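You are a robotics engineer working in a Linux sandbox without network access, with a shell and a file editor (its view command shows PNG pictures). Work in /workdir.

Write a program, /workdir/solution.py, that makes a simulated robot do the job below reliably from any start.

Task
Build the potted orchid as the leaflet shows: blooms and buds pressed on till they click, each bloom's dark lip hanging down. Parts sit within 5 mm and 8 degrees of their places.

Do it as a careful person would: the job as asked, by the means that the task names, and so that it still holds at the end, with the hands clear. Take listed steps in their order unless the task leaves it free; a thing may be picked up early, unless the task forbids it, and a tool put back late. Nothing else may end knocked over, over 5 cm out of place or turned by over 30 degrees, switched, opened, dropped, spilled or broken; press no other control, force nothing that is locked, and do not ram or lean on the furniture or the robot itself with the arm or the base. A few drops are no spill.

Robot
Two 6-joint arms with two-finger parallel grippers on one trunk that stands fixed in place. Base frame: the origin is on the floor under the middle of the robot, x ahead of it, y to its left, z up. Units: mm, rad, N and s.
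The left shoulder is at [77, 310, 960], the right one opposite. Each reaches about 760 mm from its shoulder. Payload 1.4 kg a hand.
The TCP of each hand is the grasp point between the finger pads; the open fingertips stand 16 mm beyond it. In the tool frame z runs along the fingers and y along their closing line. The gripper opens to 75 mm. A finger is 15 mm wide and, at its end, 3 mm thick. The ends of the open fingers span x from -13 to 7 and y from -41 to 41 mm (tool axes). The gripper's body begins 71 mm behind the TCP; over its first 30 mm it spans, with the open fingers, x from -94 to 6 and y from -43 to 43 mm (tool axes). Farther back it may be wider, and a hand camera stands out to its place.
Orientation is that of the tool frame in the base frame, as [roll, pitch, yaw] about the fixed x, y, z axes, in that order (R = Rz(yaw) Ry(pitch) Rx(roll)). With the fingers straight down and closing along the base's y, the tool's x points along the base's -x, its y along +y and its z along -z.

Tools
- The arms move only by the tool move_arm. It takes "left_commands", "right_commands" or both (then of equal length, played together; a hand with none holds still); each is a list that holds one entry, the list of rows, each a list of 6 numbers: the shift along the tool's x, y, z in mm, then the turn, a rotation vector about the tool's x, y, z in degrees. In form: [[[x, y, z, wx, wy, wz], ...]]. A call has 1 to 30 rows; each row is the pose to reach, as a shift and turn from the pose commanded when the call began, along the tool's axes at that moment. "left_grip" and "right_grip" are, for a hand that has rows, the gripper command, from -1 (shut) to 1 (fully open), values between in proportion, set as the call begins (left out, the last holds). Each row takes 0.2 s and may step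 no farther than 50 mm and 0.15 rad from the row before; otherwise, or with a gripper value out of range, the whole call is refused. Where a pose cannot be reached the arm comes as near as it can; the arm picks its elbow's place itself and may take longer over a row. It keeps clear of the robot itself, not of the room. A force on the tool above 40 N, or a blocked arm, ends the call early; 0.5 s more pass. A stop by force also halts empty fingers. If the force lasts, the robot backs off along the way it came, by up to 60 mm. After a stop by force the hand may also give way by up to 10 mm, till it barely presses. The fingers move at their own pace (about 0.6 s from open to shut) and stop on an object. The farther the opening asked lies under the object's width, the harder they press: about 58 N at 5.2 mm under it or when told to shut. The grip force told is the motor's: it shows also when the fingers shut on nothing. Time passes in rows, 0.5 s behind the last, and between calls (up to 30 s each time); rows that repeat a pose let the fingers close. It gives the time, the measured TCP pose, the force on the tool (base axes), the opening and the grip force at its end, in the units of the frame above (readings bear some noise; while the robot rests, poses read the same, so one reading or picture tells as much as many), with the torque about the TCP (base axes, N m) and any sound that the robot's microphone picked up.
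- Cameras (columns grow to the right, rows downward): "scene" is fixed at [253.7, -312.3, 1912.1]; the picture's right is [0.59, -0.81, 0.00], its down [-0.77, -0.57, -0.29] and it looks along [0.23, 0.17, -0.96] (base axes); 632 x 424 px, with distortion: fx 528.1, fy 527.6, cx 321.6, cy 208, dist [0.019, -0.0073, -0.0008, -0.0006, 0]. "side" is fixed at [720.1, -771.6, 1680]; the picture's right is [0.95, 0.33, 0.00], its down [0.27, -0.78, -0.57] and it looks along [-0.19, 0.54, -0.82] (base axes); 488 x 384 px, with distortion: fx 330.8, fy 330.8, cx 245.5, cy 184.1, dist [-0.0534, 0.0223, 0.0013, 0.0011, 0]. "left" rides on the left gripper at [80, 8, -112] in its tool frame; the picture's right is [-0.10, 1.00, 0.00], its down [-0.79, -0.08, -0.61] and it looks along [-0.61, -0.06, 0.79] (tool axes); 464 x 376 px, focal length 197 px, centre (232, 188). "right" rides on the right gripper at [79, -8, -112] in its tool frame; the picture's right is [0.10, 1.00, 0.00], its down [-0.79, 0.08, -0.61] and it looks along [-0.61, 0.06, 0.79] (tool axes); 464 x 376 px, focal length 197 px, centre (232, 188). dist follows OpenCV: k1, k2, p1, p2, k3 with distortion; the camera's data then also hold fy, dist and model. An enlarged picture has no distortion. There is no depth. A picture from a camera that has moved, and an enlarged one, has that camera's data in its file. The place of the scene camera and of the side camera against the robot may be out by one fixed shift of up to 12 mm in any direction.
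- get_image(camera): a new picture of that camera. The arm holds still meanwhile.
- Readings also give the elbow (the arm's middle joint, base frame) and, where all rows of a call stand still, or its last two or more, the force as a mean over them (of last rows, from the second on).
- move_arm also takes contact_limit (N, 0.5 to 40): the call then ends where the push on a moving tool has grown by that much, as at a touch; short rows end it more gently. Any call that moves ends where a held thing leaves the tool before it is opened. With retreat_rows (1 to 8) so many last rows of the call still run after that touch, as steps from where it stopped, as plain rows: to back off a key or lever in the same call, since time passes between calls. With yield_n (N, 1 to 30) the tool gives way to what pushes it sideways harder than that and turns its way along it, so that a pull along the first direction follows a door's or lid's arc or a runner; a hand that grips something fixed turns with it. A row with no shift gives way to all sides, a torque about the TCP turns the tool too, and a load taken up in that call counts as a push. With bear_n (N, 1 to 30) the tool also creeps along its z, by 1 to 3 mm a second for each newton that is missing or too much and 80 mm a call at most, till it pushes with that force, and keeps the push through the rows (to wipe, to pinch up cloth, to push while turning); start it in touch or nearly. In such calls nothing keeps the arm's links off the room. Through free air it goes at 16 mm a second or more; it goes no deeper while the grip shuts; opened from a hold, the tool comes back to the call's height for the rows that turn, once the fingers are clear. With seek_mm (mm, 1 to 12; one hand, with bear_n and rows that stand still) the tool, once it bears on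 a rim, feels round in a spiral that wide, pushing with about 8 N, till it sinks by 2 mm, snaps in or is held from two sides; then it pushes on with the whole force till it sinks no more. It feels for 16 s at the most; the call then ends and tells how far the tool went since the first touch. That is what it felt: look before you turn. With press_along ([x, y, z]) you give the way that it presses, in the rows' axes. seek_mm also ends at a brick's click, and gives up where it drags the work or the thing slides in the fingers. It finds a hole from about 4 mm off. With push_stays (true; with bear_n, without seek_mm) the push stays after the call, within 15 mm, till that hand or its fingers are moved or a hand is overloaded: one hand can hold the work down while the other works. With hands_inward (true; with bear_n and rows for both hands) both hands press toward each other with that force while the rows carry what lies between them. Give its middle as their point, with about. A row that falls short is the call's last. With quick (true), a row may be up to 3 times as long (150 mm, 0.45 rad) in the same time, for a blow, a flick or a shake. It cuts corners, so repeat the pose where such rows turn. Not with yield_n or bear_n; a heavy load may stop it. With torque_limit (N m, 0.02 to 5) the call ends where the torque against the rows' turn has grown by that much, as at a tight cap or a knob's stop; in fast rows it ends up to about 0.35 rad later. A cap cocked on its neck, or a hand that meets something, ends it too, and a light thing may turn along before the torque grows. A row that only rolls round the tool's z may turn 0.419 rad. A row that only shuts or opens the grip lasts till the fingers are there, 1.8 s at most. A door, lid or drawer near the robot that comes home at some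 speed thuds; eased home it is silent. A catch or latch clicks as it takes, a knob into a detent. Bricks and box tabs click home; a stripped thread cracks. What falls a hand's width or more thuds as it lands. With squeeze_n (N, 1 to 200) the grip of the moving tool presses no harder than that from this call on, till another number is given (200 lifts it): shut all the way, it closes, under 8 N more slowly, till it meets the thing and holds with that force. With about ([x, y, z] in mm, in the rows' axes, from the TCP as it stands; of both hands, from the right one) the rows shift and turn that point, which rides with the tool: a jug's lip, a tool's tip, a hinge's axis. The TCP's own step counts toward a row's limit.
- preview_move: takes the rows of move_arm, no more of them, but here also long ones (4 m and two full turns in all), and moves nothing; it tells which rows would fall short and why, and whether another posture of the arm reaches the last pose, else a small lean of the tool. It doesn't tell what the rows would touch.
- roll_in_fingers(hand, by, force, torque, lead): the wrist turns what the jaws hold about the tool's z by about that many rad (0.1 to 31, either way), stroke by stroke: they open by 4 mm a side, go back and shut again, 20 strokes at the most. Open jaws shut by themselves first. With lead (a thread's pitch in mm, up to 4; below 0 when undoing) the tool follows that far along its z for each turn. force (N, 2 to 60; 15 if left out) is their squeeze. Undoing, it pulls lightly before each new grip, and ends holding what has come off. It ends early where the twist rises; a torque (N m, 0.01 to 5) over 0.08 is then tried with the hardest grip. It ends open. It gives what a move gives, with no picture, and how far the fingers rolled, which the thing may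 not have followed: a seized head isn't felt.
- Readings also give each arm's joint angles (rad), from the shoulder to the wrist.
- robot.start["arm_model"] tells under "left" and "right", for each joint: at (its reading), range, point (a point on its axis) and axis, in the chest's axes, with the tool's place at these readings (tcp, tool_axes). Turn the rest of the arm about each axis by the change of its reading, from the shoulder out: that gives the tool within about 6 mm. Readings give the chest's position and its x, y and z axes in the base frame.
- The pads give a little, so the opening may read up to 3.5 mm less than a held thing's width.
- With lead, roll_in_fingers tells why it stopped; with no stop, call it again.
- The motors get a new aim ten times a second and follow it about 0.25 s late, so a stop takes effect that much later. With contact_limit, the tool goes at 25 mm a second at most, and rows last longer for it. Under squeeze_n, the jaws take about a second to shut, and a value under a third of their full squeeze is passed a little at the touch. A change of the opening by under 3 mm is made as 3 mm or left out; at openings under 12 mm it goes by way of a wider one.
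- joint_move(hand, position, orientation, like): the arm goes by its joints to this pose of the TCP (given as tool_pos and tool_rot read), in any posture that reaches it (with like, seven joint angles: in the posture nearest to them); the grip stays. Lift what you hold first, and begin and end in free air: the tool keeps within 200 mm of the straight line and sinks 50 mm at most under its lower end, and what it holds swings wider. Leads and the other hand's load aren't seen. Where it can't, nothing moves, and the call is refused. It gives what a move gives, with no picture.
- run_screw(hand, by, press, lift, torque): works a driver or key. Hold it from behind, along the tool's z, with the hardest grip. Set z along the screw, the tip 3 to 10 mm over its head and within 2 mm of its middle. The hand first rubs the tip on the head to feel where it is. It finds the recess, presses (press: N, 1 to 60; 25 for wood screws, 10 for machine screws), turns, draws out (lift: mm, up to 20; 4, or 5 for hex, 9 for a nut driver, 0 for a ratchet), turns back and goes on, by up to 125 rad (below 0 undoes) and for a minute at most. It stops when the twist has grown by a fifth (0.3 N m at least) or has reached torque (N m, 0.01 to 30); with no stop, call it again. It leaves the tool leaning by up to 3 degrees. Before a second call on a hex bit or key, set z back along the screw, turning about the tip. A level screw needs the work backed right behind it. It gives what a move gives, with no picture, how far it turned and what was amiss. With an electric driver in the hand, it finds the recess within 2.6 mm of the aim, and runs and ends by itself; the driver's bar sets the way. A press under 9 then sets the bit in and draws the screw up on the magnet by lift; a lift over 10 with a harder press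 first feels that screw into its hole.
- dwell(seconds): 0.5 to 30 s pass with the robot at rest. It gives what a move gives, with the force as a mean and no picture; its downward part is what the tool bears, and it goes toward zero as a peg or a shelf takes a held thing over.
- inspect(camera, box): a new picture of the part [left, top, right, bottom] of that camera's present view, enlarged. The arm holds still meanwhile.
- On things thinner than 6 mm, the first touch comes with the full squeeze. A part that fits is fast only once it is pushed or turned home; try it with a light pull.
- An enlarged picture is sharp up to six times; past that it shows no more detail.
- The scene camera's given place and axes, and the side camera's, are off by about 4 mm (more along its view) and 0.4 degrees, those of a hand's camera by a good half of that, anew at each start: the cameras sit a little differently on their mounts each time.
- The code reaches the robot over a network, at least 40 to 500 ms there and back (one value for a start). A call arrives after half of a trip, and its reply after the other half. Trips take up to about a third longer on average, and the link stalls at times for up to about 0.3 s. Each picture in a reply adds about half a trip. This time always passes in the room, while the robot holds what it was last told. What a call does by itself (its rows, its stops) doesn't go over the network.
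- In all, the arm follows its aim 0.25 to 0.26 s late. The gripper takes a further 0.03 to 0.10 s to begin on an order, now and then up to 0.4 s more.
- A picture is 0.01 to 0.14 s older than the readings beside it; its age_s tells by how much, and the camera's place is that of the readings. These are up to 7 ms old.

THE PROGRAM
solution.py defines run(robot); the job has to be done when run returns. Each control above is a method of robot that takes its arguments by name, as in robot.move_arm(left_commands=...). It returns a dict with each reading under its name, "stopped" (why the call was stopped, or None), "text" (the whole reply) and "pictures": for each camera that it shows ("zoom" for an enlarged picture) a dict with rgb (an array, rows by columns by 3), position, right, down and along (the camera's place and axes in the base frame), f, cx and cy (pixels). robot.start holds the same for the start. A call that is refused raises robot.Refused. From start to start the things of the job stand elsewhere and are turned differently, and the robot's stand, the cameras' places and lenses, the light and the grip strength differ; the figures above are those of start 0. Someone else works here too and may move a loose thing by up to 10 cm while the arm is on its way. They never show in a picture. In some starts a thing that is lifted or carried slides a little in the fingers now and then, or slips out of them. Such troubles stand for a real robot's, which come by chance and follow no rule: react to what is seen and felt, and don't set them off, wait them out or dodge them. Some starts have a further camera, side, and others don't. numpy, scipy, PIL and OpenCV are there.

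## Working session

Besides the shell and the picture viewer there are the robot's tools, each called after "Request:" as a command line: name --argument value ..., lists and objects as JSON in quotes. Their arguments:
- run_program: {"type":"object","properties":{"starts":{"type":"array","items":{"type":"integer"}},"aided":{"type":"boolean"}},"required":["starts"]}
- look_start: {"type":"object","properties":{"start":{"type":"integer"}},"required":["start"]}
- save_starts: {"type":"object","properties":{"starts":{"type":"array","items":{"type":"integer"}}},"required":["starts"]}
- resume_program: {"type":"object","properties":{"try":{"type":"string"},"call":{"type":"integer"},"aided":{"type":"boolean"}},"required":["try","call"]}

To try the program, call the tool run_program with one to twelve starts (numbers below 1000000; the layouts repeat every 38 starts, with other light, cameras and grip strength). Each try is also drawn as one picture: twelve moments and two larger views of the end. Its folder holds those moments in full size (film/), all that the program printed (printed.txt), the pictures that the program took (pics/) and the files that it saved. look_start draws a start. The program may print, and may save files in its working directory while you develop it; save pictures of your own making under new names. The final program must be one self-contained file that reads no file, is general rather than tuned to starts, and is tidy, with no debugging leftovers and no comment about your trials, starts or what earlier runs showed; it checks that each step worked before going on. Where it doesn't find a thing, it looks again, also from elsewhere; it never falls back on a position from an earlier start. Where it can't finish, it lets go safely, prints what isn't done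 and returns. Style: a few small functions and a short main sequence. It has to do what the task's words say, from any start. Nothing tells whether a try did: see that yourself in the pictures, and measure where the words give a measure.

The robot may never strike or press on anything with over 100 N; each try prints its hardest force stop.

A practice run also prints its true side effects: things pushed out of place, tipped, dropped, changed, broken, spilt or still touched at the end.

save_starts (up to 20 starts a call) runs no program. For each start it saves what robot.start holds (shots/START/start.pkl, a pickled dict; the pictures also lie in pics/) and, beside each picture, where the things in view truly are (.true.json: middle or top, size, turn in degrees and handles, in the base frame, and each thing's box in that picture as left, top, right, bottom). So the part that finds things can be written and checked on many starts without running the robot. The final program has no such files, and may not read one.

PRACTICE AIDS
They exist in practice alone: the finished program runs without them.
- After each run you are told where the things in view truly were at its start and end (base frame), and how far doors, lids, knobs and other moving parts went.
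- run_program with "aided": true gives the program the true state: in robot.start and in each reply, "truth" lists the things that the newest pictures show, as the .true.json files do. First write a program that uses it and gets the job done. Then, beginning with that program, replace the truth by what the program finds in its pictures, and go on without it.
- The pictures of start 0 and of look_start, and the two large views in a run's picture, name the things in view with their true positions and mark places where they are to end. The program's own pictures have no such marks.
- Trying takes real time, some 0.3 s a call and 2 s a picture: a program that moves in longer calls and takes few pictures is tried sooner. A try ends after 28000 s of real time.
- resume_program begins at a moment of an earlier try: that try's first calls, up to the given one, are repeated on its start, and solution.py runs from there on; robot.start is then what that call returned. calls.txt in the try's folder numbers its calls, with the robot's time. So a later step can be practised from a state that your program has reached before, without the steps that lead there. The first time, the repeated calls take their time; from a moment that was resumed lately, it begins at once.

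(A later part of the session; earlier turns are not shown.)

View /workdir/pics/a.png

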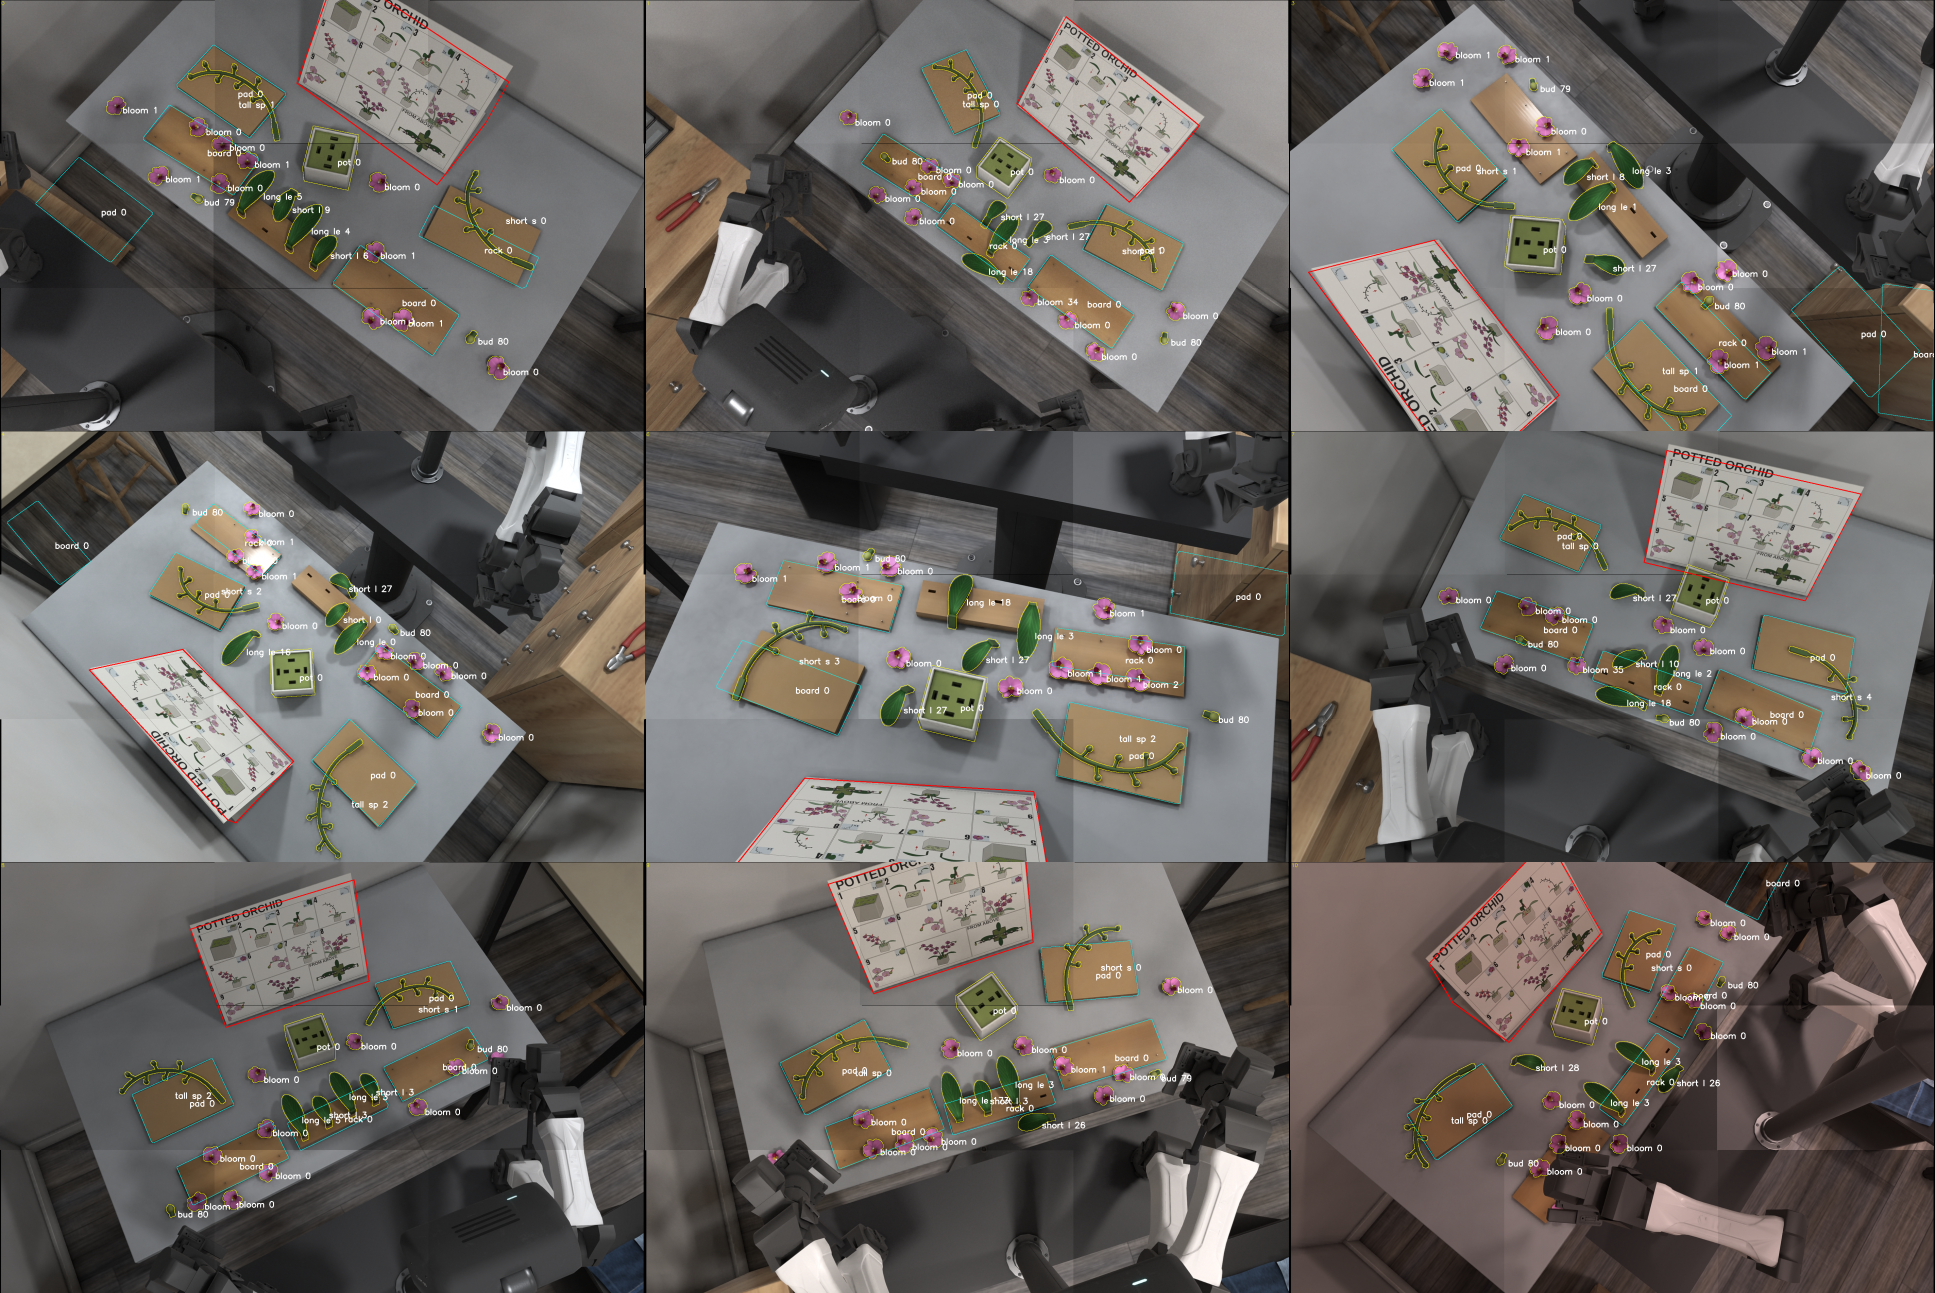

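```bash
cd /workdir && ls dev dev/src && wc -l dev/src/*.py && cat dev/src/a_geom.py
```

```text
dev:
004_zoom.json
004_zoom.png
006_zoom.json
006_zoom.png
009_zoom.json
009_zoom.png
012_zoom.json
012_zoom.png
016_zoom.json
016_zoom.png
an1.py
an2.py
an3.py
armerr.py
armerr5.pkl
bloom.pkl
common.py
devarm.py
e1.py
e2.py
e3.py
e4.py
e5.py
e6.py
e7.py
fitbloom.py
fitfinger.py
fitleaf.py
fitpot.py
fitpot2.py
fitspike.py
kin0.py
mock.py
mont.py
show.py
spike_short.pkl
spike_tall.pkl
src
t1.py
t2.py
tmp.pkl
tr.py
tr2.py

dev/src:
a_geom.py
b_models.py
c_vision.py
d_find.py
  141 dev/src/a_geom.py
  172 dev/src/b_models.py
  221 dev/src/c_vision.py
  175 dev/src/d_find.py
  709 total
import copy

import cv2
import numpy as np
from scipy.interpolate import PchipInterpolator
from scipy.spatial import ConvexHull, cKDTree
from scipy.spatial.transform import Rotation

X, Y, Z = np.eye(3)
SIDES = ("left", "right")


# ---------------------------------------------------------------- geometry

def unit(v):
    v = np.asarray(v, float)
    return v / (np.linalg.norm(v, axis=-1, keepdims=True) + 1e-12)


def pose(R=None, p=(0, 0, 0)):
    T = np.eye(4)
    T[:3, 3] = p
    if R is not None:
        T[:3, :3] = R
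    return T


def shift(x=0.0, y=0.0, z=0.0):
    return pose(p=(x, y, z))


def turn(axis, degrees):
    return pose(Rotation.from_rotvec(unit(axis) * np.radians(degrees)).as_matrix())


def frame(z, x, p=(0, 0, 0)):
    """The pose at p whose z axis is z and whose x axis is nearest to x."""
    z = unit(z)
    x = unit(np.asarray(x, float) - z * (z @ x))
    return pose(np.c_[x, np.cross(z, x), z], p)


def inv(T):
    return np.linalg.inv(T)


def apply(T, points):
    return np.asarray(points, float) @ np.swapaxes(T[..., :3, :3], -1, -2) + (T[:3, 3] if T.ndim == 2 else T[:, None, :3, 3])


def twist(T):
    """Shift (mm) and rotation vector (rad) of a pose."""
    return np.r_[T[:3, 3], Rotation.from_matrix(T[:3, :3]).as_rotvec()]


def untwist(v):
    return pose(Rotation.from_rotvec(v[3:]).as_matrix(), v[:3])


def gap(A, B):
    """Distance (mm) and angle (degrees) between two poses."""
    d = twist(inv(A) @ B)
    return np.linalg.norm(d[:3]), np.degrees(np.linalg.norm(d[3:]))


def angle(a, b):
    return np.degrees(np.arccos(np.clip(unit(a) @ unit(b), -1, 1)))


def wrap(a):
    return (a + np.pi) % (2 * np.pi) - np.pi


class Kinematics:
    """One arm: a turntable, three parallel joints and a wrist whose last two axes meet."""

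    JOINTS = [0, 1, 3, 4, 5, 6]

    def __init__(self, start, side):
        model, chest = start["arm_model"][side], np.array(start["chest position"])
        self.at = np.array(model["at"])[self.JOINTS]
        self.range = np.array(model["range"])[self.JOINTS]
        self.points = np.array(model["point"])[self.JOINTS] + chest
        self.axes = unit(np.array(model["axis"])[self.JOINTS])
        tool_axes = Rotation.from_matrix(np.array(model["tool_axes"]).T).as_matrix()
        self.tool = pose(tool_axes, np.array(model["tcp"]) + chest)
        p, a = self.points, self.axes
        wrist = p[4] + a[4] * ((p[5] - p[4]) @ a[4])
        self.wrist_in_tool = apply(inv(self.tool), wrist)
        ahead = np.cross(a[1], Z)
        plane = [complex((v - p[0]) @ ahead, v[2]) for v in (p[1], p[2], p[3], wrist)]
        self.shoulder, self.links = plane[0], np.diff(plane)
        self.offset = np.zeros(6)
        self.offset = self.at - self._angles(self.tool[None])[0][0]

    def chain(self, q):
        """For joint angles (n, 6): the tool poses, and each joint's point and axis."""
        q = np.atleast_2d(q)
        T = np.tile(np.eye(4), (len(q), 1, 1))
        points, axes = [], []
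        for i in range(6):
            points.append(T[:, :3, :3] @ self.points[i] + T[:, :3, 3])
            axes.append(T[:, :3, :3] @ self.axes[i])
            step = np.tile(np.eye(4), (len(q), 1, 1))
            step[:, :3, :3] = Rotation.from_rotvec(np.outer(q[:, i] - self.at[i], self.axes[i])).as_matrix()
            step[:, :3, 3] = self.points[i] - step[:, :3, :3] @ self.points[i]
            T = T @ step
        return T @ self.tool, np.stack(points, 1), np.stack(axes, 1)

    def forward(self, q):
        return self.chain(q)[0][0]

    def jacobian(self, q):
        T, points, axes = (v[0] for v in self.chain(q))
        return np.r_[np.cross(axes, T[:3, 3] - points).T, axes.T]

    def _angles(self, T):
        w = T[:, :3, :3] @ self.wrist_in_tool + T[:, :3, 3]
        flat = (w[:, 0] - self.points[0, 0]) + 1j * (w[:, 1] - self.points[0, 1])
        heading = np.angle(flat)
        ahead = np.c_[np.cos(heading), np.sin(heading), 0 * heading]
        left = np.cross(Z, ahead)
        z = T[:, :3, 2]
        pitch = np.arctan2(z[:, 2], np.sum(z * ahead, 1))
        lean = np.arcsin(np.clip(np.sum(z * left, 1), -1, 1))
        up = Z * np.cos(pitch)[:, None] - ahead * np.sin(pitch)[:, None]
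        roll = np.arctan2(np.sum(T[:, :3, 1] * up, 1), -np.sum(T[:, :3, 0] * up, 1))
        l1, l2, l3 = np.abs(self.links)
        d = np.abs(flat) + 1j * w[:, 2] - l3 * np.exp(1j * pitch) - self.shoulder
        cosine = (np.abs(d) ** 2 - l1 ** 2 - l2 ** 2) / (2 * l1 * l2)
        bend = np.arccos(np.clip(cosine, -1, 1))
        upper = np.angle(d) + np.arctan2(l2 * np.sin(bend), l1 + l2 * np.cos(bend))
        a, hand = self.axes, self.tool[:3, 2]
        q = np.c_[heading * np.sign(a[0, 2]), -upper, bend, wrap(upper - bend - pitch),
                  lean * np.sign(np.cross(a[4], hand) @ a[3]), roll * np.sign(a[5] @ hand)]
        return q + self.offset, np.where(np.abs(cosine) < 1, bend - 0.15, -0.15 - (np.abs(cosine) - 1))

    def inverse(self, T):
        """For tool poses (n, 4, 4): joint angles, and the margin (rad) to the nearest joint stop or to full stretch."""
        q, stretch = self._angles(np.asarray(T).reshape(-1, 4, 4))
        return q, np.minimum(np.minimum(q - self.range[:, 0], self.range[:, 1] - q).min(1), stretch / 3)
```

```bash
cd /workdir && cat dev/src/b_models.py
```

```text
# ---------------------------------------------------------------- the things

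TABLE = 740.0

COLOURS = {
    "leaf": lambda r, g, b: (g - np.maximum(r, b)) / (g + 0.05) * 5 - 0.3,
    "stem": lambda r, g, b: np.minimum((g - b) * 6 - 0.3 * (g + 0.05), (g - r) * 5 + 0.7 * (g + 0.05)) / (g + 0.05),
    "soil": lambda r, g, b: np.minimum((g - b) * 4 - 0.4, (g - 0.92 * r) * 16),
    "slot": lambda r, g, b: 1 - (g - b) * 3.5,
    "petal": lambda r, g, b: (np.minimum(r, 1.5 * b) - g - np.maximum(g - b, 0) * 3) / (r + 0.1) * 4 - 0.25,
    "lip": lambda r, g, b: np.minimum(r - 2.6 * g, 3 * (r - 1.3 * b)) / (r + 0.08) * 2.5,
    "lobe": lambda r, g, b: np.minimum(g - 1.9 * b, 3 * (r - g)) / (g + 0.08) * 2.5,
    "column": lambda r, g, b: np.minimum(g - 0.68 * r, b - 0.45 * r) / (r + 0.08) * 5,
    "bud": lambda r, g, b: np.minimum((g - b) * 5 - 0.6 * (g + 0.05), (g - r) * 7 + 0.9 * (g + 0.05)) / (g + 0.05),
    "wood": lambda r, g, b: np.minimum(r - g, g - b) / (r + 0.1) * 16 - 0.4,
    "finger": lambda r, g, b: 2.2 - (r + g + b) * 1.2,
}


class Model:
    """A rigid thing as convex pieces, each of one colour (None: not looked for, but solid)."""

    def __init__(self, pieces, covers=None):
        self.vertices = np.concatenate([np.asarray(v, float) for v, _ in pieces])
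        ends = np.cumsum([len(v) for v, _ in pieces])
        self.pieces = [(np.arange(e - len(v), e), colour) for e, (v, colour) in zip(ends, pieces)]
        self.colours = list(dict.fromkeys(colour for _, colour in pieces if colour))
        self.covers = covers or {}
        self.middle = (self.vertices.min(0) + self.vertices.max(0)) / 2
        self.radius = np.linalg.norm(self.vertices - self.middle, axis=1).max()
        self.skins = {}

    def skin(self, spacing):
        """Points on the surface, about that far apart."""
        if spacing not in self.skins:
            points = []
            for piece, _ in self.pieces:
                corners = self.vertices[piece][ConvexHull(self.vertices[piece], qhull_options="QJ").simplices]
                n = int(np.linalg.norm(corners - np.roll(corners, 1, 1), axis=2).max() / spacing * 1.5) + 1
                shares = np.array([(i, j, n - i - j) for i in range(n + 1) for j in range(n + 1 - i)]) / n
                points.append((shares @ corners).reshape(-1, 3))
            points = np.concatenate(points)
            self.skins[spacing] = points[np.unique(np.round(points / spacing) @ [1, 1e3, 1e6], return_index=True)[1]]
        return self.skins[spacing]


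def box(xs, ys, zs):
    return np.array([(x, y, z) for x in xs for y in ys for z in zs], float)


def ring(centre, axis, radius, n=10):
    T = frame(axis, np.array([0.31, 0.57, 0.76]), centre)
    a = np.arange(n) * 2 * np.pi / n
    return apply(T, np.c_[np.cos(a), np.sin(a), 0 * a] * radius)


def rod(a, b, radius, n=12):
    a, b = np.asarray(a, float), np.asarray(b, float)
    return np.r_[ring(a, b - a, radius, n), ring(b, b - a, radius, n)]


def lathe(heights, radii):
    return np.concatenate([ring((0, 0, z), Z, r, 16) for z, r in zip(heights, radii)])


def slab(length, width, height):
    return Model([(box([-width / 2, width / 2], [-length / 2, length / 2], [0, height]), "wood")])


def pot_model():
    """Origin under the middle; the spikes' slots lie along y."""
    slots = [(0, 34, 8.78, 4.28), (0, 14, 4.79, 6.76), (28, 0, 4.28, 8.78)]
    pieces = [(box([s * x - a, s * x + a], [s * y - b, s * y + b], [SOIL]), "slot") for x, y, a, b in slots for s in (1, -1)]
    body = box([-50.5, 50.5], [-50.5, 50.5], [0, 79])
    return Model([(box([-46, 46], [-46, 46], [SOIL]), "soil")] + pieces + [(body, None)], {"soil": ["slot"]})


def leaf_model(x0, length, heights, widths):
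    """Origin at the foot of the tang; z up the tang, x toward the blade's tip."""
    s = np.array([0, .07, .15, .25, .35, .45, .55, .65, .74, .82, .89, .94, .98, 1])
    half = PchipInterpolator([0, .15, .35, .55, .74, .89, .98, 1], widths)(s)[:, None]
    rib = np.c_[x0 + length * s, 0 * s, np.polyval(heights, s)]
    normal = np.cross(unit(np.gradient(rib, s, axis=0)), Y)
    pieces = [(np.r_[box([-2.5, 2.5], [-7, 7], [2, 36.5]), box([-1.5, 1.5], [-6, 6], [0])], "leaf")]
    for side in (Y, -Y):
        cuts = np.stack([rib + normal, rib - normal, rib + half * side + 0.8 * normal, rib + half * side], 1)
        pieces += [(np.r_[a, b], "leaf") for a, b in zip(cuts, cuts[1:])]
    return Model(pieces)


def stem_line(foot, length, heading):
    """A spike's stem, from the top of its tang to its tip."""
    a = np.polyval(heading, (np.arange(160) + 0.5) / 160)
    return np.cumsum(np.r_[[[0, foot, 0]], np.c_[np.sin(a), np.cos(a), 0 * a] * length / 160], 0)


def spike_model(stem, pegs):
    """Origin at the foot of the tang; y up the tang, z along the pegs."""
    pieces = [(np.r_[box([-5, 5], [3, stem[0, 1]], [-3, 3]), box([-3.9, 3.9], [0], [-1.9, 1.9])], "stem")]
    rings = [ring(p, d, 3.05) for p, d in zip(stem[::8], np.gradient(stem, axis=0)[::8])]
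    pieces += [(np.r_[a, b], "stem") for a, b in zip(rings, rings[1:])]
    for x, y, root in pegs:
        pieces.append((rod([x, y, -2.8], [x, y, COLLAR], 4.78), "stem"))
        pieces.append((lathe([COLLAR, PEG_TIP - 2, PEG_TIP], [1.95, 1.95, 1.3]) + [x, y, 0], "stem"))
        if root:
            pieces.append((rod(stem[root], [x, y, -0.5], 2.1), "stem"))
    return Model(pieces)


def petal(heading, r0, r1, width, egg, point, z0, z1, bow, cup, roll=0.0, aside=0.0):
    a = np.arange(20) * np.pi / 10
    u = np.r_[(1 - np.cos(a)) / 2, 0.5]
    v = np.r_[np.sin(a) * (1 - egg * np.cos(a) + point * np.cos(a) ** 2), 0]
    height = z0 + (z1 - z0) * u + 4 * bow * u * (1 - u) + cup * v * v + roll * v
    return apply(turn(Z, heading), np.c_[r0 + (r1 - r0) * u, aside + width * v, height])


def bloom_model():
    """Origin at the mouth of the socket; z toward the face, the lip toward -y."""
    pairs = [(petal(13.99, 1.9, 22.49, 12.22, 0.21, 0, 13.51, 15.83, -2.32, 2.67, 0.18, -0.05), "petal"),
             (petal(-48.18, 0.11, 21.95, 7.52, 0.08, -0.26, 9.98, 13.42, 1.56, -0.9, 0.08, 0.05), "petal"),
             (petal(-41.79, 1.02, 6.99, 2.94, 0.13, 0.08, 14.03, 19.54, 0.18, -0.38, 0.34, 0.39), "lobe")]
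    pieces = [(v * [side, 1, 1], colour) for v, colour in pairs for side in (1, -1)]
    pieces += [(petal(90, 0.82, 21.92, 7.45, 0.07, -0.26, 10.41, 14.0, 1.33, -0.81), "petal"),
               (petal(-90, 2.25, 13.91, 5.47, -0.05, -0.07, 14.81, 19.82, 1.49, -1.06), "lip"),
               (lathe([14.05, 14.6, 15.6, 16.7, 17.7, 18.3], [0.57, 1.56, 2.13, 2.13, 1.56, 0.57]) + 0.94 * Y, "column"),
               (lathe([0, 10], [5, 5]), None)]
    return Model(pieces, {"petal": ["lip", "lobe", "column"], "lip": ["lobe", "column"], "lobe": ["column"]})


def bud_model():
    """Origin at the mouth of the socket; z toward the tip."""
    heights = 10.3 + 16.7 * np.array([0, .08, .2, .35, .5, .65, .8, .92, 1])
    return Model([(lathe([0, 11.3], [5, 5]), "bud"), (lathe(heights, [5.19, 5, 7.32, 7.7, 7.55, 7, 5.11, 2.13, 0.1]), "bud")])


def leaflet_model():
    """An A3 board on a prop. Origin at the middle of its foot; it leans toward +x."""
    return Model([(np.r_[box([0, 200], [-210, 210], [0]), box([150], [-210, 210], [257])], None)])


FINGER = np.array([  # z, x from, x to, inner face, thickness at the edge, thickness at the rib
    (16, -2.27, 4.33, -0.06, 0.01, 0.25), (14.5, -4.79, 6.62, -0.02, 1.63, 2.86), (0, -17.73, 6.36, 0.02, 3.3, 5.61),
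    (-12, -28.42, 6.53, 0.76, 3.58, 6.93), (-28, -42.91, 6.66, 0.91, 8.04, 13.38), (-42, -62.45, 6.68, 1.81, 10.33, 18.33),
    (-52, -88.5, 6.87, 2.32, 10.16, 21.45), (-58, -94, 7, 2, 12, 29), (-71, -94, 7, 2, 12, 29)])


def gripper_model(width):
    """The fingers at that opening and the body, in the tool frame."""
    pieces = [(box([-94, 8], [-50, 50], [-100, -66]), None)]
    for side in (1, -1):
        cuts = [np.array([(b, y, z), (a, y, z), (a, y + edge, z), (max(a, b - 6), y + rib, z), (b, y + rib, z)])
                for z, a, b, y, edge, rib in FINGER]
        pieces += [((np.r_[a, b] + Y * width / 2) * [1, side, 1], "finger" if b[0, 2] > -45 else None) for a, b in zip(cuts, cuts[1:])]
    return Model(pieces)


SOIL, COLLAR, PEG_TIP = 75.0, 4.2, 13.0
STEMS = {"tall spike": stem_line(42.98, 277.25, [-1.851, 2.127, -2.308, 0.076]),
         "short spike": stem_line(42.51, 244.48, [1.804, -2.034, 2.244, -0.04])}
PEGS = {"tall spike": [(-38.56, 114.23, 45), (-17.52, 163.92, 62), (-71.62, 157.88, 81), (-68.49, 211.59, 98),
                       (-114.44, 184.11, 115), (-138.1, 233.82, 133), (-177.3, 207.05, 0)],
        "short spike": [(42.12, 109.62, 50), (25.03, 160.72, 70), (77.72, 148.42, 90), (83.5, 201.95, 110),
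                        (123.19, 165.83, 130), (160.46, 183.96, 0)]}
MODELS = {
    "pot": pot_model(), "bloom": bloom_model(), "bud": bud_model(), "leaflet": leaflet_model(),
    "long leaf": leaf_model(-1.89, 116.35, [22.94, -101.31, 79.59, 36.9], [4.52, 11.04, 17.4, 19.87, 18.06, 12.53, 5.49, 1.36]),
    "short leaf": leaf_model(-1.47, 76.44, [25.09, -105.57, 82.04, 35.29], [3.58, 10.09, 15.08, 16.95, 15.32, 10.43, 4.05, 0.2]),
    "rack": slab(247, 70, 20), "board": slab(255, 100, 8), "pad": slab(221, 137, 11),
    **{name: spike_model(STEMS[name], PEGS[name]) for name in STEMS}}
```

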